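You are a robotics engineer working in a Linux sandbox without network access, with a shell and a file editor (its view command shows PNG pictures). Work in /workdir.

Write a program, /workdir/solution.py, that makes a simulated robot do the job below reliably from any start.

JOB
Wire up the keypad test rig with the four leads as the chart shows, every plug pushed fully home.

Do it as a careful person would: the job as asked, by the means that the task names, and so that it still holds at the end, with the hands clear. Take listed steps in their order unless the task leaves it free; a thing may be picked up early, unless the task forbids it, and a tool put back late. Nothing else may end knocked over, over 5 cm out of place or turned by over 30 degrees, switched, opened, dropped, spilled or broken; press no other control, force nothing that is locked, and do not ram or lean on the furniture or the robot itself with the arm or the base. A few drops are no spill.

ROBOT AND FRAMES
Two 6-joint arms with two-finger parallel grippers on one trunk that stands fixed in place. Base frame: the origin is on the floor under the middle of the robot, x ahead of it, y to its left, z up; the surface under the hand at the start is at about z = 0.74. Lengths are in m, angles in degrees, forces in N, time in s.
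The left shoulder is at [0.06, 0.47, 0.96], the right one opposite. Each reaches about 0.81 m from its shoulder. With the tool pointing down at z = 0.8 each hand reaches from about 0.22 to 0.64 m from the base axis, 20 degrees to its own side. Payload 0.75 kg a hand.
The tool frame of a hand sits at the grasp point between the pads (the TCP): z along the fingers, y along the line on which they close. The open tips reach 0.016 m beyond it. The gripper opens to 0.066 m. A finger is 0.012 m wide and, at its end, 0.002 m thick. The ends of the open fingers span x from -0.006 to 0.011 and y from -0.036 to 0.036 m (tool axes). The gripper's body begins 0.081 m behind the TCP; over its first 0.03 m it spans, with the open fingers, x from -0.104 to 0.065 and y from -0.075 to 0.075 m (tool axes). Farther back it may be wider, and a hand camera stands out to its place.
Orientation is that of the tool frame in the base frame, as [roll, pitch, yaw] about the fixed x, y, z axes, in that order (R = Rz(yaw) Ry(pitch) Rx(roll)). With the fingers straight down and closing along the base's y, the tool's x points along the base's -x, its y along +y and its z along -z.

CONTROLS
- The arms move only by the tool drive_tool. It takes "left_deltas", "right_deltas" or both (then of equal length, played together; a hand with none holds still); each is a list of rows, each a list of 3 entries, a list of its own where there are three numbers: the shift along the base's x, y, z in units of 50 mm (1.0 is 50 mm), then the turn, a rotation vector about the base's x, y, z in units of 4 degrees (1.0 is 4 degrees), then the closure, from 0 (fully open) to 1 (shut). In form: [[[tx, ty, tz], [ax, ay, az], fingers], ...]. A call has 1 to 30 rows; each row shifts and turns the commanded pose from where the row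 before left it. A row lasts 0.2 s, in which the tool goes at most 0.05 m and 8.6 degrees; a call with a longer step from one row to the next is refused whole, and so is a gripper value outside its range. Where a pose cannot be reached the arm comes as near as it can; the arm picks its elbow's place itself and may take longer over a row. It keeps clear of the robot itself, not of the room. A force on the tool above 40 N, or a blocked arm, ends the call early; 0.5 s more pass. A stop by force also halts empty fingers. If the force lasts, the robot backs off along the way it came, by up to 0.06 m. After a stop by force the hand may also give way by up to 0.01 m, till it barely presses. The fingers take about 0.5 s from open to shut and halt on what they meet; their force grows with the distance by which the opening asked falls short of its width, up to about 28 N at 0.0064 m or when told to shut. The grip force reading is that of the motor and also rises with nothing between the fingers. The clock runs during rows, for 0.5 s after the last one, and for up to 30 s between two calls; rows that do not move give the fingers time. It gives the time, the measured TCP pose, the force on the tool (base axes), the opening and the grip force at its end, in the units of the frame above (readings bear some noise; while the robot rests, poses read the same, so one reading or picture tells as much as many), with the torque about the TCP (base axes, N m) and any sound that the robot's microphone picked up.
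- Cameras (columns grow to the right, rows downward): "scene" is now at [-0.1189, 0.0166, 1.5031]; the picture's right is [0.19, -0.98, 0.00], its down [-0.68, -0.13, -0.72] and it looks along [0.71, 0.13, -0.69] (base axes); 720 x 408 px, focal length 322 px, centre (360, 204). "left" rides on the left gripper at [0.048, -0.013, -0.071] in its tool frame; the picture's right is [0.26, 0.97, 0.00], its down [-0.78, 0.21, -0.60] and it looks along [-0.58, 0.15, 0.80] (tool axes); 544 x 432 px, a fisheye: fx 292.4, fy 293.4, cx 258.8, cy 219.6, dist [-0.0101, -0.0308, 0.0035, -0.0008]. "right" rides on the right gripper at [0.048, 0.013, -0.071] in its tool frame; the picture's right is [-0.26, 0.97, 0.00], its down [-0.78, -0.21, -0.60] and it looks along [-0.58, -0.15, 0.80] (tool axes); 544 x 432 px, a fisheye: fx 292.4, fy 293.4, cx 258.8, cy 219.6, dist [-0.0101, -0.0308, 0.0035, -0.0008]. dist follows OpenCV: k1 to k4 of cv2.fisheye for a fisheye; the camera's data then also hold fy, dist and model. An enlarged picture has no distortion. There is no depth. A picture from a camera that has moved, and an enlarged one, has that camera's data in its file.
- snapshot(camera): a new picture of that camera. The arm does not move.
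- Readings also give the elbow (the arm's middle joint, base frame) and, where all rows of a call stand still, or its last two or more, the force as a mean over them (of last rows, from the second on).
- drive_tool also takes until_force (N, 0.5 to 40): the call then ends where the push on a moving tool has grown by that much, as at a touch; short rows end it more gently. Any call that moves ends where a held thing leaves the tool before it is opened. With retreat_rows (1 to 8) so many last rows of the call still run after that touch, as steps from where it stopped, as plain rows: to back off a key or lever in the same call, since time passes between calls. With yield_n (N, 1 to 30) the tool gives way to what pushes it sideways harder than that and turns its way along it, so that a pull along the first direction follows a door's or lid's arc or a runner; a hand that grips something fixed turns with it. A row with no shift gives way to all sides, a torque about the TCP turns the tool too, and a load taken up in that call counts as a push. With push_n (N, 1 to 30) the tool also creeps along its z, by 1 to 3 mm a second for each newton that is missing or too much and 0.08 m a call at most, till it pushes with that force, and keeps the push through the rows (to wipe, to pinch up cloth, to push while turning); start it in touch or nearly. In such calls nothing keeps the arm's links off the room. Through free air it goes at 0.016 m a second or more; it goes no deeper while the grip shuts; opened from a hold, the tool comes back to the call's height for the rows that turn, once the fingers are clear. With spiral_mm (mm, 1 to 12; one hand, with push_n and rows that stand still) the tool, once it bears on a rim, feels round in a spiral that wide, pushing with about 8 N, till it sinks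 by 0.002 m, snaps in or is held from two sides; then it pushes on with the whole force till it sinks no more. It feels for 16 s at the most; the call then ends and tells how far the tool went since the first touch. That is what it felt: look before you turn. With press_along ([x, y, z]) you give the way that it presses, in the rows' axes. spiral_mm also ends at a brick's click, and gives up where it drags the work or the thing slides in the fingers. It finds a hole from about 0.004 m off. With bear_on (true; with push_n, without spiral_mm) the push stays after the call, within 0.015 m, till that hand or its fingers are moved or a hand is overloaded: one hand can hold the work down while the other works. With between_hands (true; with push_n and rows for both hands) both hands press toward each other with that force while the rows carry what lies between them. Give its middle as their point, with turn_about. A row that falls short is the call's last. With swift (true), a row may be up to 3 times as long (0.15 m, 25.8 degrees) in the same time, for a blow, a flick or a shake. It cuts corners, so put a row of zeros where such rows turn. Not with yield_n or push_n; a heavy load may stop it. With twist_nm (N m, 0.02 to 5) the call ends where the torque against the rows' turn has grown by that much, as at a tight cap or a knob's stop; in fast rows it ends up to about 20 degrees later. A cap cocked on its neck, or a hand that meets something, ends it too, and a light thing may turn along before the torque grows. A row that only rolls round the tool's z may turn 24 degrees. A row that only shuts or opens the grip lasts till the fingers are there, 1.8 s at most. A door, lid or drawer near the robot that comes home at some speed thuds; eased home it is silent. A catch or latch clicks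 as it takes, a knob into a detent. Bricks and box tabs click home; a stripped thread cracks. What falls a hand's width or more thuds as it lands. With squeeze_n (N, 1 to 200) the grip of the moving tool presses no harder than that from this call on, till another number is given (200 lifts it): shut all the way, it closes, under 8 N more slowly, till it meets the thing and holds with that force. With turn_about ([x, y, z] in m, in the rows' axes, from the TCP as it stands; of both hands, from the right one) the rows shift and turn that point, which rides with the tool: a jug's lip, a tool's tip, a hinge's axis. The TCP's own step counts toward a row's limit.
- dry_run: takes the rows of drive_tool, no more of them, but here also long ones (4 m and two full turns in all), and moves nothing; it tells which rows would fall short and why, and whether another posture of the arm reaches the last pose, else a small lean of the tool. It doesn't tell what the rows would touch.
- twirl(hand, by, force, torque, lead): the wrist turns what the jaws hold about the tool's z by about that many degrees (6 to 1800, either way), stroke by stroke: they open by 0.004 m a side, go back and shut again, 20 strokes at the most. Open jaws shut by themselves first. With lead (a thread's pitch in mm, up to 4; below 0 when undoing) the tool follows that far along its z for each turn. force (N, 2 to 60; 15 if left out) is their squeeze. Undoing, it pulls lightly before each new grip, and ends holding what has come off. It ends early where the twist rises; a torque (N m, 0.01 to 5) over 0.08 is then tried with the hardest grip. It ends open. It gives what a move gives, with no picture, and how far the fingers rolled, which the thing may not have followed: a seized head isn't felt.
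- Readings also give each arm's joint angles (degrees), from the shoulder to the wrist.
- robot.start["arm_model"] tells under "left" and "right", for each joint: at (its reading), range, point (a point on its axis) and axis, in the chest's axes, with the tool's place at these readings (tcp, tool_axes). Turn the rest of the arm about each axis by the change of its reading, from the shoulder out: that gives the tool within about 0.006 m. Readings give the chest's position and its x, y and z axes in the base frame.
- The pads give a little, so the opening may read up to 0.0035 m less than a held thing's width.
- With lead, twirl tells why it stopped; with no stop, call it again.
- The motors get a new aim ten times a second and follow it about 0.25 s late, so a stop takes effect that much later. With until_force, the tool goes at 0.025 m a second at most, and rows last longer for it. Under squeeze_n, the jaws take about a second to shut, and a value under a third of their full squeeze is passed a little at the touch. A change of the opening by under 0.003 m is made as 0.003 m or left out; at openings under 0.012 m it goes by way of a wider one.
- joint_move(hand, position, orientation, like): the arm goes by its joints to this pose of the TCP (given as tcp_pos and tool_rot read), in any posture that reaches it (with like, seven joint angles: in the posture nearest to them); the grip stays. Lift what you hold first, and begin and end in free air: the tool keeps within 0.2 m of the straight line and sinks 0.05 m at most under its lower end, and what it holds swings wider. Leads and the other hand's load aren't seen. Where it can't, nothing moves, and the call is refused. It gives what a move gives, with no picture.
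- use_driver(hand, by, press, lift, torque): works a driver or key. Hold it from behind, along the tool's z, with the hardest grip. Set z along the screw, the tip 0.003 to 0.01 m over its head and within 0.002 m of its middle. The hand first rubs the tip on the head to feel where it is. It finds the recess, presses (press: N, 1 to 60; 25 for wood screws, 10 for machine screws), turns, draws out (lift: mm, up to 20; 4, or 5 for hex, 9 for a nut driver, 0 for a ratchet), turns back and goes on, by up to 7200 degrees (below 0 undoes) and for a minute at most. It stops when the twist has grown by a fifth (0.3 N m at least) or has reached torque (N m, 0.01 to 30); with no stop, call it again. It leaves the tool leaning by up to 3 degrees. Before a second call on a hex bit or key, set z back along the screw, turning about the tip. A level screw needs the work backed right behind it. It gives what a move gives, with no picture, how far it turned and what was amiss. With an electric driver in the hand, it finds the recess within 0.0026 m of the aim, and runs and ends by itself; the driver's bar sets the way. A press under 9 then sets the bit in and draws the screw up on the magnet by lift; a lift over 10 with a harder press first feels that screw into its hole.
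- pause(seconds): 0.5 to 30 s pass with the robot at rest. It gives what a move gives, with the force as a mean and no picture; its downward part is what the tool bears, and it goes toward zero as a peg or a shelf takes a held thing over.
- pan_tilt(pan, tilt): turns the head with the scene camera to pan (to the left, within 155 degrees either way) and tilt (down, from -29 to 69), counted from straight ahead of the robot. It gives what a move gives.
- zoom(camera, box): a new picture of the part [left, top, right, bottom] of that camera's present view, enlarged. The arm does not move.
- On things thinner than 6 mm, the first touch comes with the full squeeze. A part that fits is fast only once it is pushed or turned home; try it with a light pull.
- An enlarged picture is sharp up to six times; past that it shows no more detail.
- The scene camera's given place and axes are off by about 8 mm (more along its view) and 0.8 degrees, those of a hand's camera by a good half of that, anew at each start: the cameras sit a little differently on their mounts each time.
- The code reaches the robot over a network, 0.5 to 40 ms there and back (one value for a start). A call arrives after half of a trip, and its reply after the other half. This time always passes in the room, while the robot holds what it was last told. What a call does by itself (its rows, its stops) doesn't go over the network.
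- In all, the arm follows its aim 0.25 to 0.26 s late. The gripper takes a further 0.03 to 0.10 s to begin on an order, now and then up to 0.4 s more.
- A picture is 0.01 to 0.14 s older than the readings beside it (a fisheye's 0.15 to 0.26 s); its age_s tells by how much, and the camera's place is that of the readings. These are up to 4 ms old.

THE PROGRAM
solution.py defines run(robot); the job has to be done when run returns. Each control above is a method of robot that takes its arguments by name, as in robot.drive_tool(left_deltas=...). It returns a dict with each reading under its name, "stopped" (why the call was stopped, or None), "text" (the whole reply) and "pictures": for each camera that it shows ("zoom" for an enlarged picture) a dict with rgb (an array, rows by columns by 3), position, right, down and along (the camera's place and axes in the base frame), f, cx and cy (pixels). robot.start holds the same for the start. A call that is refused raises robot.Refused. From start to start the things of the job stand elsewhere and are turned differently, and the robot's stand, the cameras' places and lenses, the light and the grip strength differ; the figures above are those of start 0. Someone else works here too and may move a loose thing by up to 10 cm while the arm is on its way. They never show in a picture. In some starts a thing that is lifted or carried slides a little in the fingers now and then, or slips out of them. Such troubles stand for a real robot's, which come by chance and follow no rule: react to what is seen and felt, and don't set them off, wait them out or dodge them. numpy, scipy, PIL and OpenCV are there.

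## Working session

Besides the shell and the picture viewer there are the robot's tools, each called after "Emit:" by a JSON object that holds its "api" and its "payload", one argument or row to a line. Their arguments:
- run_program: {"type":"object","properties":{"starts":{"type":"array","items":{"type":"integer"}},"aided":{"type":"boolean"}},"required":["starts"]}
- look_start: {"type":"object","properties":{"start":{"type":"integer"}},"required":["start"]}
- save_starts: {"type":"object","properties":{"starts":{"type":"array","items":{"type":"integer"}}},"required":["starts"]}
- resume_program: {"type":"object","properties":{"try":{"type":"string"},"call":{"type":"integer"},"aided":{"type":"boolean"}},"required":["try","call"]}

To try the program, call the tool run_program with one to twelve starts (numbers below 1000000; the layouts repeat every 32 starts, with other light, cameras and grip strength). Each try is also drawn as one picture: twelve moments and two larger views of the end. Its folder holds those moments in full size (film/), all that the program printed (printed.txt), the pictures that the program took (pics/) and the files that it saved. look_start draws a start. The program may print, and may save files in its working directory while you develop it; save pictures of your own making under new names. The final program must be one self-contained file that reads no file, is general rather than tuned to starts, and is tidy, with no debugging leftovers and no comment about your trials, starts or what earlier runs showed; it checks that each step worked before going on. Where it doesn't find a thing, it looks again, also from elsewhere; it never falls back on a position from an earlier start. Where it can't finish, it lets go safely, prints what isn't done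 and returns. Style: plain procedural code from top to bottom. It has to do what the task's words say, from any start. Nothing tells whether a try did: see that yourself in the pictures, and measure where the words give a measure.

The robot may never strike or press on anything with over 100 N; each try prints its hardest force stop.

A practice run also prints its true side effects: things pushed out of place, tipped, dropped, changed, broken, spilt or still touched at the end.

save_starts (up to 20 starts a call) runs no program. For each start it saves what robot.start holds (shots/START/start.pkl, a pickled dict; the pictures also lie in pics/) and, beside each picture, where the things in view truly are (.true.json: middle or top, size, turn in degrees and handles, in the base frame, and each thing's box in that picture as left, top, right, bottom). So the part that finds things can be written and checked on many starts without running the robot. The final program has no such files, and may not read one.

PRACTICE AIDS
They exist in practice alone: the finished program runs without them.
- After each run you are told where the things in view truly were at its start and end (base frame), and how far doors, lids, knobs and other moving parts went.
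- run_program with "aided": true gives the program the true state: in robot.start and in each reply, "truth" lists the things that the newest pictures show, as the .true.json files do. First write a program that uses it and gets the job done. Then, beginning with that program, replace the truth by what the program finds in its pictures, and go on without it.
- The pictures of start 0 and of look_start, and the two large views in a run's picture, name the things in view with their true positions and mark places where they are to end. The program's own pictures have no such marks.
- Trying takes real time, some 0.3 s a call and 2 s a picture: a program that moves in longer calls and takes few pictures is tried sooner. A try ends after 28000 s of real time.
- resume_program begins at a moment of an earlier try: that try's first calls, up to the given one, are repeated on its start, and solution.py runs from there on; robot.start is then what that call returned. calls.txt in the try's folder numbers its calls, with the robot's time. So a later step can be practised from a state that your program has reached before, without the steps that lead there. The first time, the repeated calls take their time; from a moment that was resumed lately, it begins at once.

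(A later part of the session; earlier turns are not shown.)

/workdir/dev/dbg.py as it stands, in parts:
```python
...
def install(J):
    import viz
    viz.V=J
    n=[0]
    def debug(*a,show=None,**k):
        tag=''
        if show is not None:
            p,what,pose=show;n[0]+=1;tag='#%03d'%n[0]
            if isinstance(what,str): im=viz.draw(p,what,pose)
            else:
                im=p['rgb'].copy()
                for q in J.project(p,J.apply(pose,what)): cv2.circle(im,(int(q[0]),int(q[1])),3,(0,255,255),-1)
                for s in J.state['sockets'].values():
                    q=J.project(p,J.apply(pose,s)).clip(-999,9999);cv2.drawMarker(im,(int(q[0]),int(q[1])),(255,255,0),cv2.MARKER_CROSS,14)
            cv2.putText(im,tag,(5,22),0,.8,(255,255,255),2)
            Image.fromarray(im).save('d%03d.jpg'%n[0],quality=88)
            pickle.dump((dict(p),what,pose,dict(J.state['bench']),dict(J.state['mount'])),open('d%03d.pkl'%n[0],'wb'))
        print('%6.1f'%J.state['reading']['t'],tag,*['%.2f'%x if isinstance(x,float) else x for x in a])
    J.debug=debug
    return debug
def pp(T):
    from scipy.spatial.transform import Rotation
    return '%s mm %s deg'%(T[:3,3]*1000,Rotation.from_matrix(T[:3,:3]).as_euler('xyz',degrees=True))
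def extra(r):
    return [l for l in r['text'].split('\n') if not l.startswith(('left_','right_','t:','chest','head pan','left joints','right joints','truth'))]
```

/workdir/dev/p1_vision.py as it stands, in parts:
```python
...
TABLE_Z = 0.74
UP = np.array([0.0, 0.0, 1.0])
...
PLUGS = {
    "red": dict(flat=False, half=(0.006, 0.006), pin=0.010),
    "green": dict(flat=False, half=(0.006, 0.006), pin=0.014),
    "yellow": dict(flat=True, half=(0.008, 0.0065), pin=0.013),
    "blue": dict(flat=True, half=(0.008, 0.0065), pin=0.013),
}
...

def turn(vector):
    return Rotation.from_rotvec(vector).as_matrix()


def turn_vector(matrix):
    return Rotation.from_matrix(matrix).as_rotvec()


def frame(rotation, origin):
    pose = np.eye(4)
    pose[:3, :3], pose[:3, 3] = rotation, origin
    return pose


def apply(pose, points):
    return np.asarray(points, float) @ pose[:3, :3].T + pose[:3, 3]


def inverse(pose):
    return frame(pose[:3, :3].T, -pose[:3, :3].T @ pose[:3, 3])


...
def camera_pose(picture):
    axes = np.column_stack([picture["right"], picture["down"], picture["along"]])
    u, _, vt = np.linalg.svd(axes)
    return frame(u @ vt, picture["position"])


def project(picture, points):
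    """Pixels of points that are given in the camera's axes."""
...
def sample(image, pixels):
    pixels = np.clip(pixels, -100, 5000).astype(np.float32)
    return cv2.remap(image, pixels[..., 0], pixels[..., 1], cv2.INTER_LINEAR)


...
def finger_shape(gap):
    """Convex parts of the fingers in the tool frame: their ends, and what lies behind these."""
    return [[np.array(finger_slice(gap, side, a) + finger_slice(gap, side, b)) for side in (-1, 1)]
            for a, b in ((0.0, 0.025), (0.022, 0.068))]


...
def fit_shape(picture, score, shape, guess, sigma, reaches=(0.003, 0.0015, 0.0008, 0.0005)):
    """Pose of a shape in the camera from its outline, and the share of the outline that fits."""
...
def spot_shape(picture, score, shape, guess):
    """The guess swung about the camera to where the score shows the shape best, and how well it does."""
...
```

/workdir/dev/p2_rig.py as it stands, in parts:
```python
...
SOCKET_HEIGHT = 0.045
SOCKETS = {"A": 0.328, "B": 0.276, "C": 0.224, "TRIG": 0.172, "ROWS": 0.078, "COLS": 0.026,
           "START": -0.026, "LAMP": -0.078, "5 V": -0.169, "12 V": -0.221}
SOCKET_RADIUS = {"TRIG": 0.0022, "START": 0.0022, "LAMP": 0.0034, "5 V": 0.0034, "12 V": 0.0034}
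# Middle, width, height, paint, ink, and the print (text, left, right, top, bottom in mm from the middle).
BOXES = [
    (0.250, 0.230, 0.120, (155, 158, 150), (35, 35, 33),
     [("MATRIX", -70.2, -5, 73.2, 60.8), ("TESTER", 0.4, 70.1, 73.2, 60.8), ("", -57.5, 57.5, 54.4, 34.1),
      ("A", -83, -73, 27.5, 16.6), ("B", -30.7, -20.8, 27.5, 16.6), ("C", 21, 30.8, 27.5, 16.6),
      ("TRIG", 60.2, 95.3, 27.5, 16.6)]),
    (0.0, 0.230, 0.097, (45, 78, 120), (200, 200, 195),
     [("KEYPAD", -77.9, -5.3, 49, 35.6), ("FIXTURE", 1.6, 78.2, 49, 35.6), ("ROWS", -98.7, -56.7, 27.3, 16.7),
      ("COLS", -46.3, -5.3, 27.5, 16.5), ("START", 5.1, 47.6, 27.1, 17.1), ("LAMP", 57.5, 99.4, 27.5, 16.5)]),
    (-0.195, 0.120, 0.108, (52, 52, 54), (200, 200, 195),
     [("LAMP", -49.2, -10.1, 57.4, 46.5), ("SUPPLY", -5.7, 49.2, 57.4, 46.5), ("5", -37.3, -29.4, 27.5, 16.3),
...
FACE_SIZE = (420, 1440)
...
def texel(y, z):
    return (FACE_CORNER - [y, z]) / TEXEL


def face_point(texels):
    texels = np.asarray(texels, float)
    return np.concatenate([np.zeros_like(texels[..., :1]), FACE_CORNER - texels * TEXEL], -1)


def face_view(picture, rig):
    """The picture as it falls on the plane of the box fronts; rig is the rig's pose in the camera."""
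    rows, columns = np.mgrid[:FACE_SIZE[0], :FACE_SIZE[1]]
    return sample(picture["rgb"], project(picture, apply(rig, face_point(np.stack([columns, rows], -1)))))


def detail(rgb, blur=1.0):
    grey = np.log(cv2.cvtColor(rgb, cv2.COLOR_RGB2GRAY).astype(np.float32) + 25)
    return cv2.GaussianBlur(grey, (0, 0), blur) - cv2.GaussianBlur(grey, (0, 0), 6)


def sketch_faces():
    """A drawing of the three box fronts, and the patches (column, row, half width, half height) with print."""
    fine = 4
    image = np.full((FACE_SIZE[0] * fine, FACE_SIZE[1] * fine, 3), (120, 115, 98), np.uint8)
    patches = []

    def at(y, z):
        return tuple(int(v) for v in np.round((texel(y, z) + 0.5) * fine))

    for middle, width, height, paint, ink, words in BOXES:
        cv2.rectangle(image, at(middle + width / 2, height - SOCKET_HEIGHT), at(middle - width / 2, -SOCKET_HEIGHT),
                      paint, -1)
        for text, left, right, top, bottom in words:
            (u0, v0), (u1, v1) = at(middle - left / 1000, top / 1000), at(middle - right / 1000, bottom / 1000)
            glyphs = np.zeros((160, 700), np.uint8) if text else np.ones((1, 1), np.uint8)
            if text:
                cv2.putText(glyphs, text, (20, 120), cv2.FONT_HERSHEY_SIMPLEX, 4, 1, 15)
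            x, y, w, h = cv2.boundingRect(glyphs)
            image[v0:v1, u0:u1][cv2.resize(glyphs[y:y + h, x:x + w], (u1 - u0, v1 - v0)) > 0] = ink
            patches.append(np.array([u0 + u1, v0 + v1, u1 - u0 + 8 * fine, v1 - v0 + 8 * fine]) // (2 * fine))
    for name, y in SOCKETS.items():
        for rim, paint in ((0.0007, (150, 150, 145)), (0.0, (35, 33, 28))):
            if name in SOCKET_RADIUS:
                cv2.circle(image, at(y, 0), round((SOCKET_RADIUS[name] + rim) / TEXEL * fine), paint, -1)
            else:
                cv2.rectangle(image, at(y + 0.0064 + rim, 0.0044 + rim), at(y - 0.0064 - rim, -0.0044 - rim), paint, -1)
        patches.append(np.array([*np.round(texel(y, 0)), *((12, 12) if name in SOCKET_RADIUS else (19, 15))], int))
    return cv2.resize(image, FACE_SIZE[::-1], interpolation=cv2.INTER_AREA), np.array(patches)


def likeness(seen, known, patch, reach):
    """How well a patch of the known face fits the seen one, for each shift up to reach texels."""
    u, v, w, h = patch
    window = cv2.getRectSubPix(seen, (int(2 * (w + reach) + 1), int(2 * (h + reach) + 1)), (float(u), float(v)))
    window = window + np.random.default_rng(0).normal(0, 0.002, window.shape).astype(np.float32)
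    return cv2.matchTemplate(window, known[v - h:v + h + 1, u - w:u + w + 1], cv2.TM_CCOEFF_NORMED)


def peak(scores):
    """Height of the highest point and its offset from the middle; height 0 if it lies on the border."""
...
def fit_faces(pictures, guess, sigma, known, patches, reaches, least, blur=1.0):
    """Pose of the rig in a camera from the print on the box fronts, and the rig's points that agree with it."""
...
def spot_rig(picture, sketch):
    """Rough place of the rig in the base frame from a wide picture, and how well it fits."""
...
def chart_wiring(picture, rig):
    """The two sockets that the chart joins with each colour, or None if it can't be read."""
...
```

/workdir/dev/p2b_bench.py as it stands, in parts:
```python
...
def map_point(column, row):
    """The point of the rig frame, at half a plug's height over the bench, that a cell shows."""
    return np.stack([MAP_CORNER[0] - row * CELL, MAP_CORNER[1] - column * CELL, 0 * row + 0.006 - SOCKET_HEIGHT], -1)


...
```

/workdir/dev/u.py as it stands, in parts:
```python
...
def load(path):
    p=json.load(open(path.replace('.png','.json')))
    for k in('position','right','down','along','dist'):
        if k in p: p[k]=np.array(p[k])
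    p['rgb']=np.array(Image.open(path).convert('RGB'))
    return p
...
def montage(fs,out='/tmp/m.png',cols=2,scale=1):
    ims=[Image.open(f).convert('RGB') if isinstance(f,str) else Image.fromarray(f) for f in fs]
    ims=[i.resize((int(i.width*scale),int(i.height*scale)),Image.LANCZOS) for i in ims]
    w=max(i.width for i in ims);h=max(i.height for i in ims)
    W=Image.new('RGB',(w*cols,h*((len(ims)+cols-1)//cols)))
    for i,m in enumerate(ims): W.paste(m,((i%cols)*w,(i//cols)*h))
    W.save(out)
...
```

View /tmp/m.png

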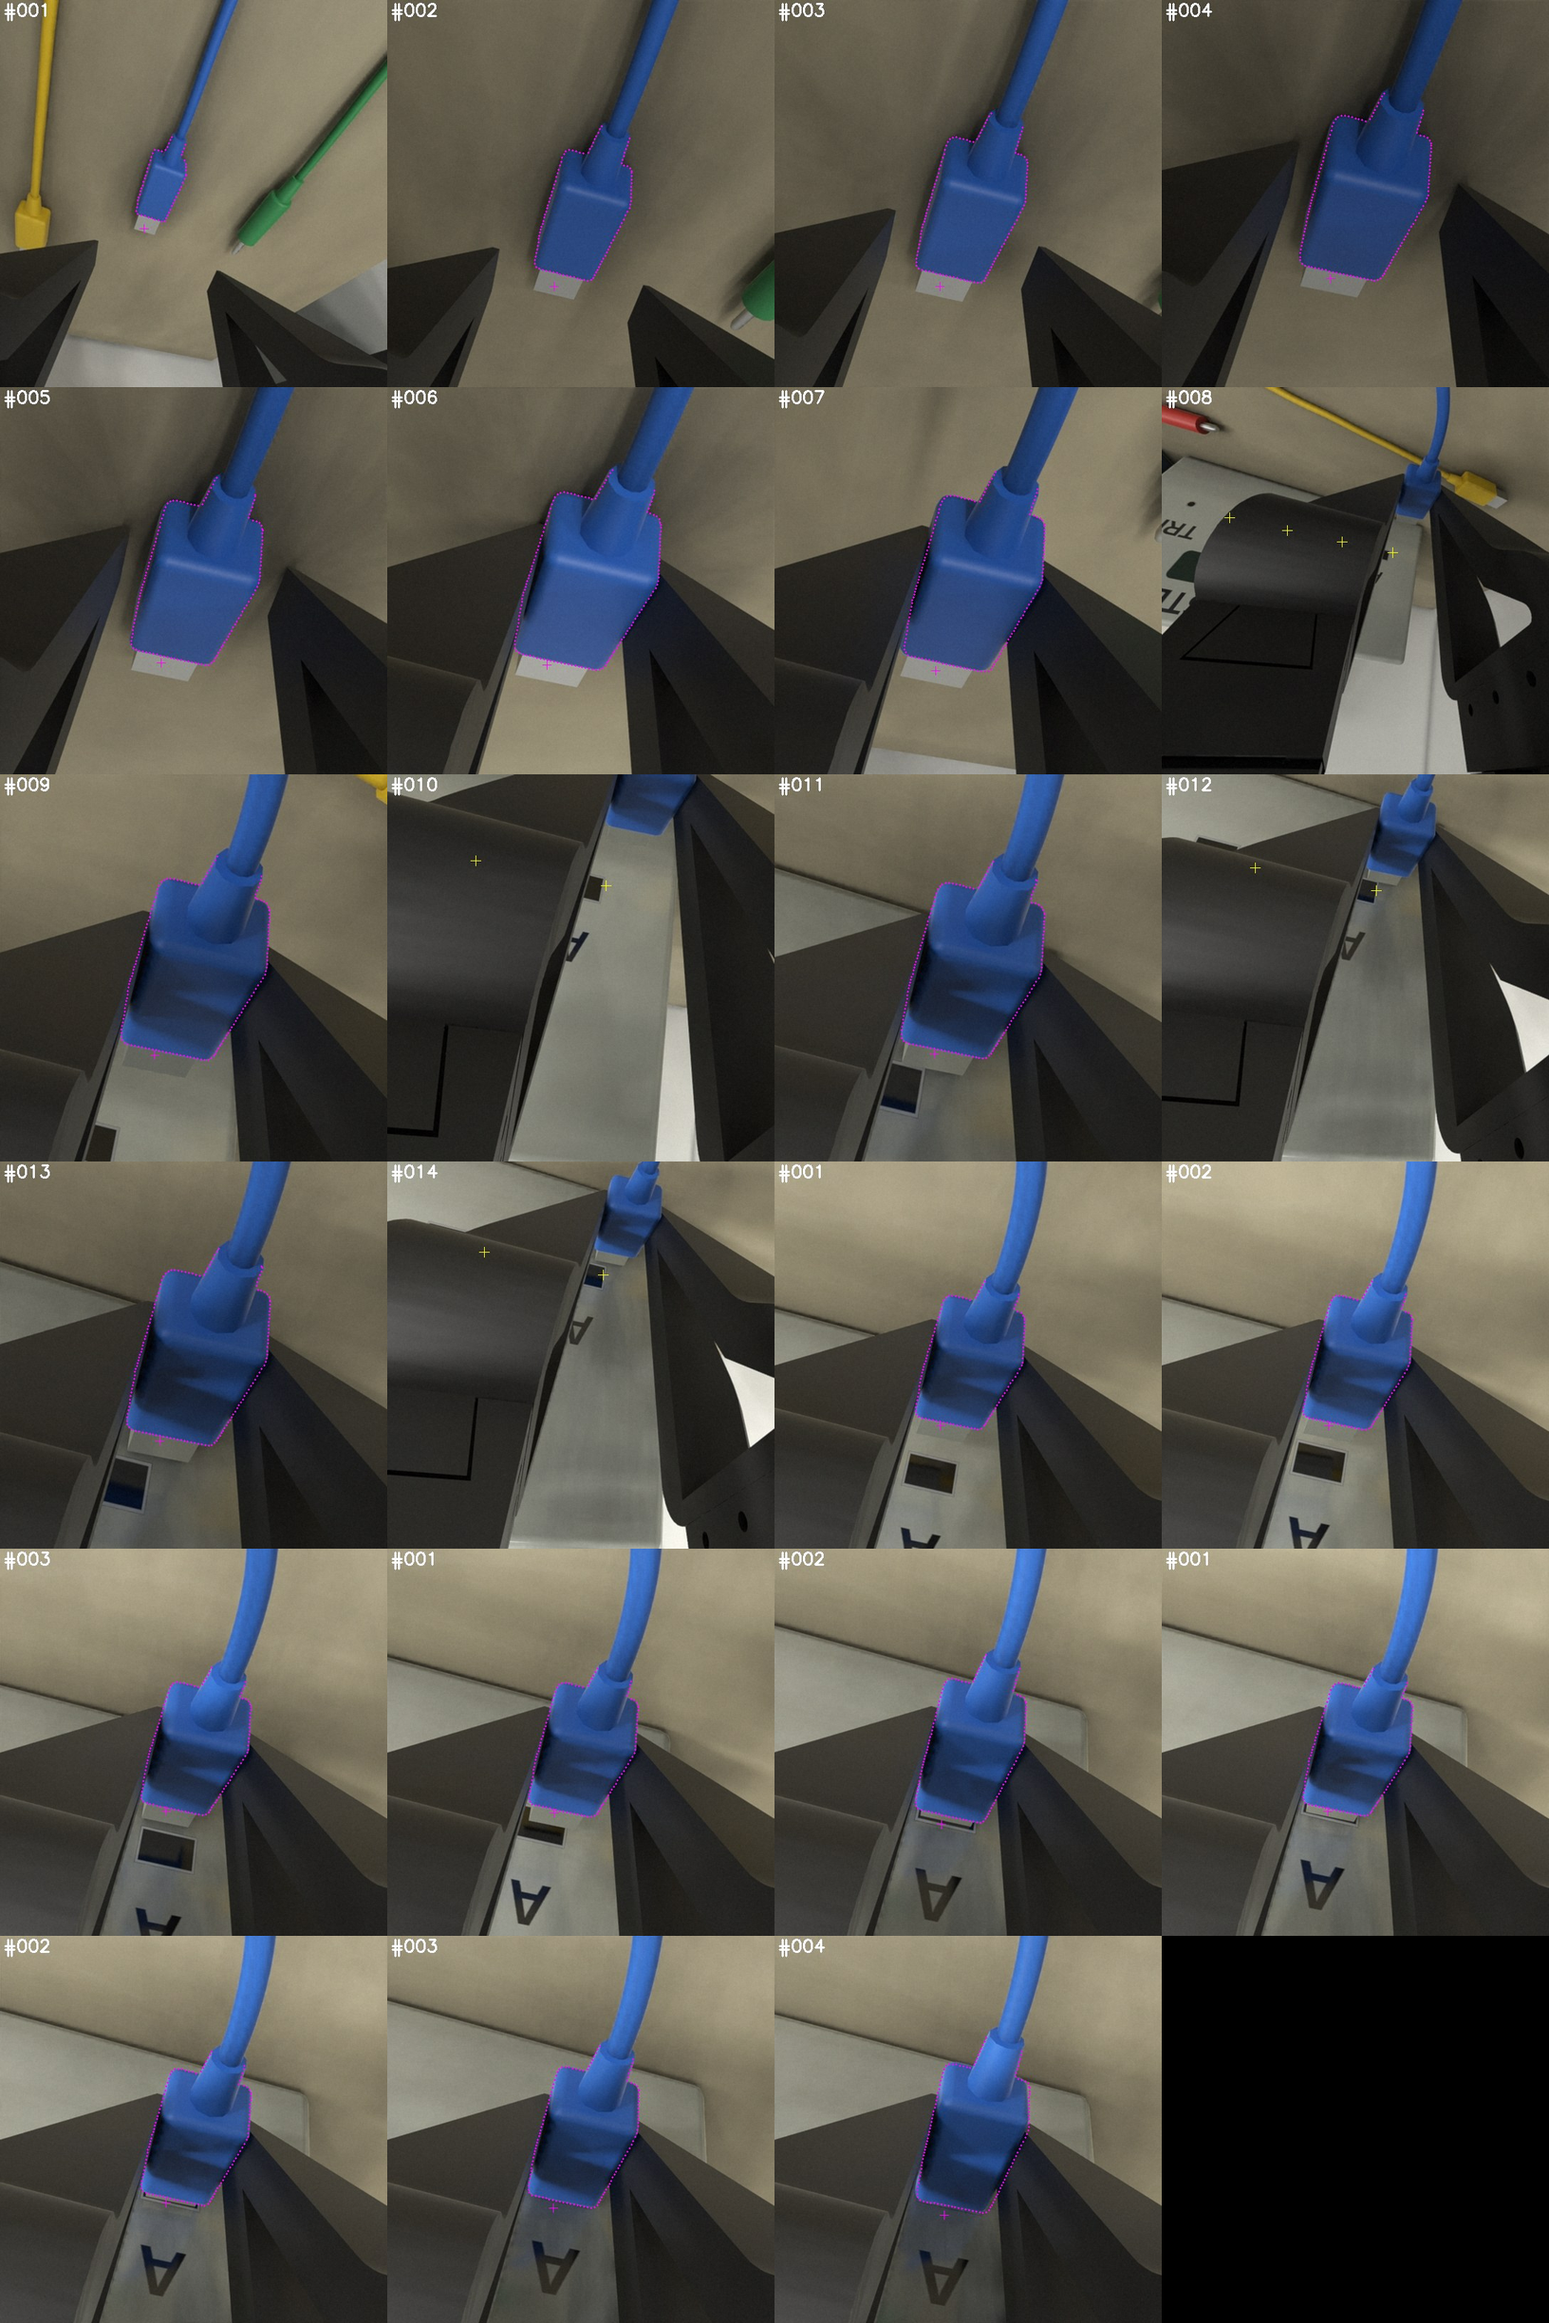

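```bash
cd /workdir/dev; python -c "
import pickle,numpy as np
np.set_printoptions(precision=3,suppress=True)
S=pickle.load(open('../shots/0/start.pkl','rb'));m=S['arm_model']['left']
for k in m: print(k,np.array(m[k]).tolist())
"; cut -c1-250 ../runs/019_start0/printed.txt; python -c "import cv2;print(cv2.__version__)"; head -50 ../runs/010_start0/calls.txt | cut -c1-150
```

```text
at [37.76, -4.45, 0.0, 92.62, 0.02, 93.03, 37.62]
range [[-175.0, 175.0], [-104.0, 70.0], [0.0, 0.0], [2.0, 178.0], [-175.0, 175.0], [-105.0, 126.0], [-175.0, 175.0]]
point [[0.06, 0.47, -0.048], [0.06, 0.47, 0.0], [0.06, 0.47, 0.0], [0.0885, 0.4479, 0.3037], [0.2466, 0.3255, 0.3101], [0.3256, 0.2643, 0.3133], [0.3238, 0.2656, 0.2085]]
axis [[0.0, 0.0, -1.0], [0.6124, 0.7906, 0.0], [0.0, 0.0, 0.0], [0.6124, 0.7906, 0.0], [-0.7902, 0.612, -0.0318], [0.6124, 0.7906, -0.0003], [0.0168, -0.0127, 0.9998]]
slides [False, False, False, False, False, False, False]
tcp [0.3223, 0.2668, 0.1136]
tool_axes [[-0.9999, 0.0016, 0.016], [0.0018, 0.9999, 0.0126], [-0.016, 0.0127, -0.9998]]
  44.7  push6 [497.5 383.8 799.2] mm [-180.    27.3  175.7] deg [-15.2, 2.2, 5.0] 0.0150 28.00 None []
   true tip [528.48 393.   785.11] yaw 0.0 tilt 88
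  47.6  push9 [498.8 384.3 799.5] mm [179.8  26.5 175.7] deg [-17.5, 1.4, 4.9] 0.0150 28.10 None []
   true tip [529.47 393.   784.67] yaw 0.0 tilt 87
  50.5  push12 [500.4 384.8 799.7] mm [179.6  25.6 175.5] deg [-20.3, 4.6, 7.0] 0.0150 28.10 None []
   true tip [530.47 393.   784.67] yaw 0.0 tilt 87
  53.5  push14 [501.8 385.2 799.8] mm [179.5  24.9 175.4] deg [-26.6, 3.6, 5.9] 0.0150 28.40 None []
   true tip [531.47 393.   784.67] yaw 0.0 tilt 87
  56.4  push16 [502.9 385.3 799.5] mm [179.5  24.5 175.4] deg [-27.8, 4.3, 4.9] 0.0150 27.40 None []
   true tip [532.47 393.   784.67] yaw 0.0 tilt 87
  59.3  push18 [504.4 385.3 799. ] mm [179.5  24.2 175.4] deg [-30.4, 4.8, 5.9] 0.0150 28.10 None []
   true tip [534.48 393.   785.11] yaw 0.0 tilt 88
  62.3  push20 [509.  385.6 798.1] mm [179.6  23.8 175.5] deg [-36.5, 4.4, 6.9] 0.0150 27.80 None ['heard: snap']
   true tip [538.5  393.   784.55] yaw 0.0 tilt 89
  63.4  rest [509.1 385.6 798.1] mm [179.6  23.7 175.5] deg [-35.5, 4.4, 7.3] 0.0150 28.60 None []
   true tip [538.5 393.  785. ] yaw 0.0 tilt 90
  65.5  yield [509.2 385.6 798. ] mm [179.5  23.6 175.5] deg [-34.3, 3.7, 7.4] 0.0150 27.70 None []
   true tip [538.5 393.  785. ] yaw 0.0 tilt 90
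  66.9  open [515.9 383.4 802.3] mm [180.   24.9 175.8] deg [-23.1, 1.9, 3.5] 0.0299 0.00 None []
   true tip [538.5 393.  785. ] yaw 0.0 tilt 90
   true tip [538.5 393.  785. ] yaw 0.0 tilt 90
0.01 [[2.71, 1.76, 1.6], [2.39, 1.56, 1.39], [1.54, 1.38, 1.29]]
0.5 [[2.36, 1.52, 1.49], [1.97, 1.35, 1.86], [1.42, 1.3, 1.54]]
0.65 [[2.05, 4.91, 2.24], [1.51, 1.42, 1.1], [1.42, 1.23, 0.97]]
0.8 [[2.22, 1.58, 1.93], [1.41, 1.24, 0.93], [1.31, 1.15, 0.86]]
4.12.0
1 2.7 s drive_tool
2 3.9 s drive_tool
3 3.9 s zoom
4 5.8 s drive_tool
5 8.0 s drive_tool
6 9.1 s drive_tool
7 9.1 s zoom
8 12.3 s drive_tool
9 13.4 s pan_tilt
10 13.4 s snapshot
11 13.5 s zoom
12 13.5 s zoom
13 13.6 s zoom
14 14.2 s zoom
15 19.1 s drive_tool
16 20.5 s drive_tool
17 20.5 s zoom
18 21.6 s drive_tool
19 21.6 s zoom
20 22.6 s drive_tool
21 22.7 s zoom
22 24.2 s drive_tool
23 24.3 s zoom
24 25.4 s drive_tool
25 25.5 s zoom
26 26.9 s drive_tool
27 26.9 s zoom
28 28.3 s drive_tool
29 28.3 s zoom
30 32.3 s drive_tool
31 32.3 s zoom
32 33.5 s drive_tool
33 33.5 s zoom
34 33.6 s zoom
35 34.8 s drive_tool
36 34.8 s zoom
37 34.9 s zoom
38 35.9 s drive_tool
39 35.9 s zoom
40 35.9 s zoom
41 36.0 s snapshot
```

```bash
cd /workdir/dev; mkdir -p old; cp p*.py exp.py dbg.py old/
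python - <<'E'
import re
s=open('p2_rig.py').read()
s=s.replace("# Middle, width, height, paint,","# Middle, width, top, paint,")
s=s.replace("(0.250, 0.230, 0.120,","(0.250, 0.230, 0.079,").replace("(0.0, 0.230, 0.097,","(0.0, 0.230, 0.056,").replace("(-0.195, 0.120, 0.108,","(-0.195, 0.120, 0.067,")
s=s.replace("""    for middle, width, height, paint, ink, words in BOXES:
        cv2.rectangle(image, at(middle + width / 2, height - SOCKET_HEIGHT), at(middle - width / 2, -SOCKET_HEIGHT),
                      paint, -1)""","""    for middle, width, lid, paint, ink, words in BOXES:
        cv2.rectangle(image, at(middle + width / 2, lid), at(middle - width / 2, -SOCKET_HEIGHT), paint, -1)""")
open('p2_rig.py','w').write(s)
s=open('p2b_bench.py').read()
s=s.replace("0 * row + 0.006 - SOCKET_HEIGHT","0 * row + 0.008 - SOCKET_HEIGHT")
open('p2b_bench.py','w').write(s)
s=open('p1_vision.py').read()
s=s.replace('''

def turn(vector):''','''

def debug(*a, **k): HOOK[0](*a, **k)  # DEV
HOOK = [lambda *a, **k: None]  # DEV


def turn(vector):''',1)
open('p1_vision.py','w').write(s)
E
cat > p3_motion.py <<'E'
from p2b_bench import *

OPEN_GAP = 0.066
FINGERS_DOWN = np.diag([-1.0, 1.0, -1.0])
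JOINTS = [0, 1, 3, 4, 5, 6]
STIFFNESS = np.array([230, 230, 280, 145, 145, 40])  # N m / rad
SHOULDER = np.array([0.06, 0.47, 0.96])
WRIST = np.array([0.0, 0.0, -0.2])  # in the tool frame
state = {}


def call(control, **arguments):
    reply = getattr(state["robot"], control)(**arguments)
    if "left_tcp_pos" in reply:
        state["reading"] = reply
    return reply


def tool_pose(hand="left"):
    reading = state["reading"]
    return frame(Rotation.from_euler("xyz", reading[hand + "_tool_rot"], degrees=True).as_matrix(),
                 reading[hand + "_tcp_pos"])


def tool_force():
    return np.array(state["reading"]["left_contact_force"])


def finger_gap():
    return state["reading"]["left_finger_gap"]


def jacobian():
    """Shift (m) and turn (rad) of the tool for a rad of each joint."""
    model, angles = state["robot"].start["arm_model"]["left"], state["reading"]["left_joint angles"]
    link, axes, points = frame(np.eye(3), state["reading"]["chest position"]), [], []
    for joint in JOINTS:
        axis, point = np.array(model["axis"][joint]), np.array(model["point"][joint])
        axes.append(link[:3, :3] @ axis)
        points.append(apply(link, point))
        swing = turn(axis * np.radians(angles[joint] - model["at"][joint]))
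        link = link @ frame(swing, point - swing @ point)
    return np.vstack([np.cross(axes, apply(link, model["tcp"]) - points).T, np.transpose(axes)])


def difference(start, goal):
    return np.r_[goal[:3, 3] - start[:3, 3], turn_vector(goal[:3, :3] @ start[:3, :3].T)]


def shifted(pose, shift):
    return frame(pose[:3, :3], pose[:3, 3] + shift)


def aim(heading, tilt, roll=0.0):
    """Tool axes with the fingers tilted toward a heading and closing across it (degrees)."""
    return Rotation.from_euler("ZXY", [heading, roll, -tilt], degrees=True).as_matrix() @ FINGERS_DOWN


def aim_angles(rotation):
    """Heading, tilt and roll of tool axes, with the heading inside the range of the wrist."""
    heading, roll, tilt = Rotation.from_matrix(rotation @ FINGERS_DOWN).as_euler("ZXY", degrees=True)
    return np.array([(heading + 215) % 360 - 215, -tilt, roll])


def path(start, goal, pace):
    """Poses from start to goal, at most pace metres apart."""
    first, last = aim_angles(start[:3, :3]), aim_angles(goal[:3, :3])
    count = int(max(np.linalg.norm(goal[:3, 3] - start[:3, 3]) / pace, np.abs(last - first).sum() / 6)) + 1
    return [frame(aim(*(first + share * (last - first))), start[:3, 3] + share * (goal[:3, 3] - start[:3, 3]))
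            for share in np.arange(count + 1) / count]


def drive(steps, hand="left", **options):
    """Plays steps (shift in m, turn in rad) with the hand's present closure."""
    rows = [[(step[:3] / 0.05).tolist(), (np.degrees(step[3:]) / 4).tolist(), state["closure"]]
            for step in np.array(steps, float)]
    for first in range(0, len(rows), 30):
        reply = call("drive_tool", **{hand + "_deltas": rows[first:first + 30]}, **options)
        if reply["stopped"]:
            debug("STOP", reply["stopped"])
            break
    return reply


def rest(rows):
    return [np.zeros(6)] * rows


def move(*goals, pace=0.025, hand="left", **options):
    """Moves the hand through the goals, reckoned from where it is read to be; tells whether nothing stopped it."""
    poses = [tool_pose(hand)]
    for goal in goals:
        poses += path(poses[-1], goal, pace)[1:]
    return not drive([difference(a, b) for a, b in zip(poses, poses[1:])] + rest(1), hand, **options)["stopped"]


def swing_step(point, shift):
    """The step about the wrist, whose joints have the least friction, that shifts a point across the x axis."""
    pose = tool_pose()
    wrist = apply(pose, WRIST)
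    swing = np.linalg.pinv(np.cross(np.eye(3), point - wrist).T[1:]) @ shift[1:]
    return np.r_[np.cross(swing, pose[:3, 3] - wrist), swing]


def relax():
    """Takes the command back to where the tool no longer presses on anything."""
    for _ in range(4):
        if np.linalg.norm(tool_force()) < 11:
            break
        matrix = jacobian()
        give = matrix @ (matrix[:3].T @ tool_force() / STIFFNESS)
        drive([0.2 * give] * 3 + rest(1))


def want_gap(gap):
    state["closure"] = float(np.clip(1 - gap / OPEN_GAP, 0, 1))


def set_gap(gap):
    want_gap(gap)
    drive(rest(3))


def close_up(camera, point, half):
    """An enlarged picture that shows half metres around a point given in the camera's axes."""
    lens = state["lens"][camera]
    size = np.array(lens["rgb"].shape[1::-1])
    extent = lens["f"] * half / np.linalg.norm(point) * (size / size[1] if camera == "scene" else np.ones(2))
    extent = np.minimum(extent * max(1.0, size[0] / 12 / extent[0]), size / 2)
    middle = np.clip(project(lens, point), extent, size - extent)
    return call("zoom", camera=camera, box=np.r_[middle - extent, middle + extent].round(1).tolist())["pictures"]["zoom"]


def hand_camera():
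    """Pose of the hand's camera in the frame of the arm's readings."""
    return tool_pose() @ inverse(state["mount"])
E
cat > p4_setup.py <<'E'
from p3_motion import *

PARKED = {"left": frame(aim(0, 0), [0.24, 0.50, 1.0]), "right": frame(aim(0, 0), [0.26, -0.38, 1.0])}
TILT = 25
REACH = 0.578


def grasp_pose(tilt=TILT, swing=0.0, roll=0.0):
    """The tool in the frame of a plug on the bench, with the fingers' lower corners down at the bench."""
    rotation = aim(swing, tilt, roll)
    return frame(rotation, [-0.014, 0, 0] + aim(swing, 0, roll) @ [0.006, 0, 0.006] - rotation @ [0.007, 0, 0.016])


def calibrate():
    """Finds how the hand's camera sits to its fingertips, and the colour of the bench in that camera."""
    nominal = inverse(camera_pose(state["lens"]["left"])) @ frame(
        Rotation.from_euler("xyz", state["robot"].start["left_tool_rot"], degrees=True).as_matrix(),
        state["robot"].start["left_tcp_pos"])
    for place in ([0.27, 0.40, 0.90], [0.30, 0.35, 0.90], [0.27, 0.30, 0.92]):
        want_gap(0.04)
        move(frame(aim(0, 0), place))
        picture = close_up("left", apply(nominal, [0, 0, 0.008]), 0.045)
        rgb = picture["rgb"].astype(np.float32)
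        bench = np.median(rgb[100:220, 140:400].reshape(-1, 3), axis=0)
        dark = np.clip(3 - 4 * rgb.mean(2) / bench.mean(), 0, 1).astype(np.float32)
        shape = finger_shape(finger_gap())
        guess, _ = spot_shape(picture, dark, shape, nominal)
        mount, share = fit_shape(picture, dark, shape, guess, np.array([0.005] * 3 + [0.01] * 3),
                                 (0.005, 0.003, 0.0015, 0.0008, 0.0005))
        debug("mount", share, (inverse(nominal) @ mount)[:3, 3] * 1000, bench)
        if share > 0.6:
            state["mount"], state["bench"]["left"] = mount, bench
            return True
    return False


def survey_rig():
    """Finds the boxes, learns their fronts and reads the chart, all with the head's camera."""
    sketch, patches = sketch_faces()
    for pan, tilt in ((12, 46), (0, 42), (25, 44), (-20, 44), (45, 44)):
        call("pan_tilt", pan=pan, tilt=tilt)
        wide = state["lens"]["scene"] = call("snapshot", camera="scene")["pictures"]["scene"]
        place, likely = spot_rig(wide, sketch)
        if likely < 0.5:
            continue
        guess = inverse(camera_pose(wide)) @ frame(np.eye(3), place)
        pictures = [close_up("scene", apply(guess, [0, box[0], 0.02]), 0.095) for box in BOXES]
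        seen, points = fit_faces(pictures, guess, np.full(6, 0.03), detail(sketch, 1.6), patches, (40, 12, 5, 4), 0.5, 1.6)
        if len(points) < 0.8 * len(patches):
            continue
        wiring = chart_wiring(close_up("scene", apply(seen, [0.28, 0.04, 0.23]), 0.2), seen)
        if wiring is None:
            continue
        face = face_view(pictures[0], seen)
        for picture, (middle, width, *_) in list(zip(pictures, BOXES))[1:]:
            column = int(texel(middle + width / 2 + 0.01, 0)[0])
            face[:, column:] = face_view(picture, seen)[:, column:]
        known = detail(face)
        printed = np.zeros(FACE_SIZE, np.uint8)
        for u, v, w, h in patches[:-len(SOCKETS)]:
            printed[v - h + 4:v + h - 3, u - w + 4:u + w - 3] = 1
        corners = cv2.goodFeaturesToTrack(known, 400, 0.02, 9, mask=printed, blockSize=9).reshape(-1, 2)
        marks = np.vstack([np.hstack([corners.astype(int), np.full((len(corners), 2), 10)]), patches[-len(SOCKETS):]])
        sockets = {name: face_point(patch[:2] + peak(likeness(known, detail(sketch), patch, 3))[1])
                   for name, patch in zip(SOCKETS, patches[-len(SOCKETS):])}
        rig = camera_pose(wide) @ seen
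        rig = frame(turn(turn_vector(rig[:3, :3]) * UP), [*place[:2], TABLE_Z + SOCKET_HEIGHT])
        floor = np.stack(np.meshgrid(np.arange(-0.25, -0.03, 0.01), np.arange(-0.2, 0.35, 0.01), [-SOCKET_HEIGHT]), -1)
        state["bench"]["scene"] = np.median(sample(wide["rgb"], project(wide, apply(seen, floor[:, :, 0]))), axis=(0, 1))
        state.update(rig=rig, rig_in_head=seen, face=face, marks=marks, sockets=sockets, wiring=wiring)
        debug("rig", likely, len(points), rig[:3, 3] * 1000, np.degrees(turn_vector(rig[:3, :3])), len(marks), wiring)
        debug("sockets", np.array([sockets[name][1:] - [y, 0] for name, y in SOCKETS.items()]).T * 1000)
        return True
    return False


def seat_pose(name, back, roll):
    """Pose in the rig's frame of a plug whose body lies this far before a socket."""
    return frame(turn([np.radians(roll), 0, 0]), state["sockets"][name] - [back, 0, 0])


def least_roll(name, rig, grasp):
    """How far a round plug has to be rolled for the arm to reach its socket."""
    for roll in range(0, -45, -5):
        wrist = apply(rig @ seat_pose(name, 0, roll) @ grasp, WRIST)
        if name not in SOCKET_RADIUS or np.linalg.norm(wrist - SHOULDER) < REACH - 0.008:
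            break
    return roll


def register_sockets():
    """Looks at each socket with the empty hand, to learn where the rig lies in the arm's readings just there."""
    rig, known = state["rig"], detail(state["face"])
    want_gap(OPEN_GAP)
    names = [name for name in SOCKETS if any(name in ends for ends in state["wiring"].values())]
    for name in names:
        for back, up, reaches in ((0.075, 0.025, (60, 16, 5)), (0.04, 0.0, (24, 8, 4))):
            roll = least_roll(name, rig, grasp_pose())
            move(shifted(rig @ seat_pose(name, back, roll) @ grasp_pose(), UP * up))
            camera = hand_camera()
            guess = inverse(camera) @ rig
            picture = close_up("left", apply(guess, state["sockets"][name] + [0, 0, 0.015]), 0.09)
            pose, points = fit_faces([picture], guess, np.array([0.05] * 3 + [0.012] * 3), known, state["marks"],
                                     reaches, 0.7)
            if len(points) >= 8:
                rig = camera @ pose
            debug("reg", name, roll, len(points), apply(rig, state["sockets"][name]) * 1000, np.degrees(turn_vector(rig[:3, :3])), show=(picture, points, pose))
        state["local"][name] = rig
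    move(shifted(tool_pose(), [-0.06, 0, 0.12]))


def begin(robot):
    state.clear()
    state.update(robot=robot, reading=robot.start, closure=0.0, lens=dict(robot.start["pictures"]), bench={}, local={})
    move(PARKED["right"], hand="right")
    if not calibrate():
        return False
    move(PARKED["left"])
    return survey_rig()
E
cat > exp.py <<'E'
import pickle,importlib,os
J=importlib.import_module('p6_job' if os.path.exists('/workdir/dev/p6_job.py') else 'p4_setup')
globals().update({k:v for k,v in vars(J).items() if not k.startswith('__')})
import dbg; from dbg import pp,extra
dbg.install(J)
def st(tag): r=state['reading'];debug(tag,pp(tool_pose()),r['left_contact_force'],'%.4f'%r['left_finger_gap'],r['left_gripper_force'],r['stopped'],extra(r))
def things(r):
    T=r['truth'];return T['things'] if isinstance(T,dict) else T
def tplug(cam,c,near):
    T=things(call('snapshot',camera=cam))
    t=min([t for t in T if t['name']==c+' plug'],key=lambda t:np.linalg.norm(np.array(t['centre'])-near))
    return np.array(t['centre']),t.get('yaw'),t.get('tilt')
def resume(robot,f):
    o=pickle.load(open(f,'rb'));state.update(o[0]);state['robot']=robot;state['reading']=robot.start
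    return o[1:]
def save(*a,f='state.pkl'): pickle.dump(({k:v for k,v in state.items() if k!='robot'},*a),open(f,'wb'))
def true_pose(c):
    p,yaw,tilt=tplug('left',c,tool_pose()[:3,3])
    R=turn([0,0,np.radians(yaw+90)])@turn([0,np.radians(90-tilt),0])
    L=PLUGS[c]['pin'];P=frame(R,p+R@[(L+.038)/2-L,0,0])
    return P
E
sed -i 's/    J.debug=debug/    J.HOOK[0]=debug/; s/dict(J.state\[.mount.\])/J.state["mount"]/' dbg.py
cat > ../solution.py <<'E'
import sys; sys.path.insert(0,'/workdir/dev')
from exp import *
def run(robot):
    begin(robot)
    register_sockets()
    move(PARKED['left'])
    save()
E
```

```text
(no output)
```

Emit:
{"api": "run_program", "payload": {
  "starts": [0,3],
  "aided": true
}}

```text
start 0: the program ran to its end; ended at 45 s after 44 calls; force stops 0; side effects: none; picture: runs/022_start0/film.png
truly, at the start (base frame, m): red lead middle [0.485, 0.048, 0.743]; red plug middle [0.476, 0.23, 0.746], turned 3.0 degrees; red plug middle [0.493, -0.133, 0.746], turned -177.0 degrees; yellow lead middle [0.424, 0.209, 0.743]; yellow plug middle [0.448, 0.446, 0.746], turned -6.0 degrees; yellow plug middle [0.4, -0.028, 0.746], turned 175.0 degrees; green lead middle [0.333, 0.155, 0.743]; green plug middle [0.33, 0.394, 0.746], turned 1.0 degrees; green plug middle [0.336, -0.084, 0.746], turned -179.0 degrees; blue lead middle [0.388, 0.122, 0.742]; blue plug middle [0.386, 0.395, 0.746], turned 0.0 degrees; blue plug middle [0.39, -0.151, 0.746], turned -179.0 degrees
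truly, at the end (base frame, m): red lead middle [0.485, 0.048, 0.743]; red plug middle [0.476, 0.23, 0.746], turned 3.0 degrees; red plug middle [0.493, -0.133, 0.746], turned -177.0 degrees; yellow lead middle [0.424, 0.209, 0.743]; yellow plug middle [0.448, 0.446, 0.746], turned -6.0 degrees; yellow plug middle [0.4, -0.028, 0.746], turned 175.0 degrees; green lead middle [0.333, 0.155, 0.743]; green plug middle [0.33, 0.394, 0.746], turned 1.0 degrees; green plug middle [0.336, -0.084, 0.746], turned -179.0 degrees; blue lead middle [0.388, 0.122, 0.742]; blue plug middle [0.386, 0.395, 0.746], turned 0.0 degrees; blue plug middle [0.39, -0.151, 0.746], turned -179.0 degrees; top frame middle [0.46, -0.442, 0.761], turned -90.0 degrees; green membrane middle [0.46, -0.53, 0.757], turned -90.0 degrees; parts rest middle [0.46, -0.53, 0.748], turned -90.0 degrees; blue dome sheet middle [0.46, -0.618, 0.759], turned -90.0 degrees
   6.5  mount 0.99 [2.18 1.3  2.03] [137. 129. 106.]
   9.6  rig 0.75 39 [537.24  61.32 785.  ] [-0.   -0.    0.31] 201 {'red': ['LAMP', '5 V'], 'yellow': ['C', 'ROWS'], 'green': ['TRIG', 'START'], 'blue': ['A', 'COLS']}
   9.6  sockets [[ 0.    0.02  0.02  0.03  0.03 -0.    0.06  0.01 -0.02 -0.08]
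 [ 0.07  0.04  0.05  0.01  0.01 -0.    0.   -0.03  0.01 -0.05]]
  13.9 #001 reg A 0 17 [526.52 378.26 789.81] [ 1.5  -2.68 -2.4 ]
  15.3 #002 reg A 0 19 [526.12 377.24 788.95] [ 1.14 -2.96 -3.29]
  17.2 #003 reg C 0 59 [523.95 269.3  790.34] [ 0.88 -2.12 -4.25]
  18.6 #004 reg C 0 51 [525.24 272.87 789.29] [ 1.05 -2.15 -3.93]
  20.1 #005 reg TRIG 0 41 [524.44 218.35 790.76] [ 0.87 -2.28 -3.97]
  21.5 #006 reg TRIG 0 40 [524.43 220.43 789.7 ] [ 0.95 -2.4  -4.08]
  23.2 #007 reg ROWS 0 46 [523.42 124.8  791.7 ] [ 0.82 -2.39 -3.81]
  24.6 #008 reg ROWS 0 44 [524.03 126.94 790.29] [ 0.9  -3.42 -3.63]
  26.2 #009 reg COLS 0 61 [524.44  73.5  793.18] [ 0.79 -3.61 -3.3 ]
  27.6 #010 reg COLS 0 60 [523.65  75.33 790.48] [ 0.87 -3.27 -3.49]
  29.2 #011 reg START 0 77 [523.84  22.56 792.86] [ 0.8  -3.47 -3.09]
  30.6 #012 reg START 0 72 [522.99  24.76 790.63] [ 0.92 -3.28 -3.04]
  32.2 #013 reg LAMP -15 65 [520.82 -28.9  791.71] [ 0.7  -3.4  -3.05]
  33.5 #014 reg LAMP -15 59 [521.   -26.78 790.54] [ 0.86 -3.44 -2.91]
  35.5 #015 reg 5 V -40 58 [ 516.21 -118.9   790.93] [ 0.56 -3.61 -2.75]
  36.9 #016 reg 5 V -40 56 [ 515.26 -116.98  789.26] [ 0.71 -3.51 -2.59]

start 3: the program ran to its end; ended at 44 s after 44 calls; force stops 0; side effects: none; picture: runs/022_start3/film.png
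truly, at the start (base frame, m): red lead middle [0.402, 0.269, 0.743]; red plug middle [0.395, 0.45, 0.746], turned 5.0 degrees; red plug middle [0.414, 0.088, 0.746], turned -170.0 degrees; yellow lead middle [0.422, 0.134, 0.743]; yellow plug middle [0.436, 0.372, 0.746], turned -4.0 degrees; yellow plug middle [0.41, -0.104, 0.746], turned 177.0 degrees; green lead middle [0.375, 0.142, 0.743]; green plug middle [0.372, 0.381, 0.746], turned 1.0 degrees; green plug middle [0.378, -0.097, 0.746], turned -179.0 degrees; blue lead middle [0.262, 0.185, 0.742]; blue plug middle [0.261, 0.459, 0.746], turned 0.0 degrees; blue plug middle [0.263, -0.088, 0.746], turned -180.0 degrees
truly, at the end (base frame, m): red lead middle [0.402, 0.269, 0.743]; red plug middle [0.395, 0.45, 0.746], turned 5.0 degrees; red plug middle [0.414, 0.088, 0.746], turned -170.0 degrees; yellow lead middle [0.422, 0.134, 0.743]; yellow plug middle [0.436, 0.372, 0.746], turned -4.0 degrees; yellow plug middle [0.41, -0.104, 0.746], turned 177.0 degrees; green lead middle [0.375, 0.142, 0.743]; green plug middle [0.372, 0.381, 0.746], turned 1.0 degrees; green plug middle [0.378, -0.097, 0.746], turned -179.0 degrees; blue lead middle [0.262, 0.185, 0.742]; blue plug middle [0.261, 0.459, 0.746], turned 0.0 degrees; blue plug middle [0.263, -0.088, 0.746], turned -180.0 degrees; top frame middle [0.41, -0.342, 0.761], turned -90.0 degrees; green membrane middle [0.41, -0.43, 0.757], turned -90.0 degrees; parts rest middle [0.41, -0.43, 0.748], turned -90.0 degrees; blue dome sheet middle [0.41, -0.518, 0.759], turned -90.0 degrees
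   6.7  mount 0.97 [-6.1   0.57  6.95] [119. 114.  93.]
  10.0  rig 0.72 41 [467.65 169.33 785.  ] [0.   0.   0.52] 213 {'red': ['LAMP', '5 V'], 'yellow': ['C', 'ROWS'], 'green': ['TRIG', 'START'], 'blue': ['A', 'COLS']}
  10.0  sockets [[-0.03  0.01  0.03  0.1   0.07  0.08  0.08  0.05 -0.01 -0.07]
 [ 0.06  0.04  0.05  0.03  0.   -0.02 -0.05 -0.04 -0.02 -0.06]]
  13.8 #001 reg A 0 29 [477.1  506.88 795.01] [-0.7  -3.27  4.42]
  15.7 #002 reg A 0 18 [476.05 503.43 794.52] [-0.47 -2.99  4.07]
  16.7 #003 reg C 0 25 [483.84 397.97 796.14] [-0.56 -2.6   6.09]
  19.7 #004 reg C 0 0 [483.84 397.97 796.14] [-0.56 -2.6   6.09]
  21.2 #005 reg TRIG 0 36 [459.75 355.74 782.96] [0.65 1.08 5.43]
  22.6 #006 reg TRIG 0 42 [461.55 354.74 783.22] [0.75 1.09 5.24]
  24.4 #007 reg ROWS 0 33 [460.36 261.86 782.76] [0.65 1.26 5.9 ]
  25.9 #008 reg ROWS 0 36 [462.09 260.46 783.9 ] [ 1.07 -1.27  6.11]
  27.5 #009 reg COLS 0 61 [462.59 211.53 785.09] [0.84 0.4  5.49]
  28.9 #010 reg COLS 0 57 [462.1  207.99 783.61] [0.76 0.91 5.5 ]
  30.6 #011 reg START 0 70 [460.97 158.82 783.58] [0.79 0.88 5.18]
  32.0 #012 reg START 0 66 [461.62 155.9  783.65] [0.7  1.08 4.88]
  33.7 #013 reg LAMP 0 51 [461.15 106.69 783.65] [0.82 1.13 5.39]
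  35.1 #014 reg LAMP 0 55 [461.62 103.26 783.96] [0.69 1.29 5.  ]
  37.1 #015 reg 5 V 0 36 [459.92  14.16 783.44] [0.74 1.18 5.14]
  38.5 #016 reg 5 V 0 34 [460.91  12.32 783.9 ] [0.76 0.99 4.94]
```

```bash
cd /workdir/dev; python -c "
from u import *
import glob
a=sorted(glob.glob('../runs/022_start3/d*.jpg'));b=sorted(glob.glob('../runs/022_start0/d*.jpg'))
montage(a[:6]+[b[i] for i in (1,7,9,11,13,15)],cols=4,scale=.9)"; grep -n . ../runs/022_start3/calls.txt | sed -n 12,24p
```

```text
12:12 13.9 s zoom
13:13 15.7 s drive_tool
14:14 15.8 s zoom
15:15 16.7 s drive_tool
16:16 16.8 s zoom
17:17 19.7 s drive_tool
18:18 19.8 s zoom
19:19 21.2 s drive_tool
20:20 21.2 s zoom
21:21 22.6 s drive_tool
22:22 22.6 s zoom
23:23 24.4 s drive_tool
24:24 24.5 s zoom
```

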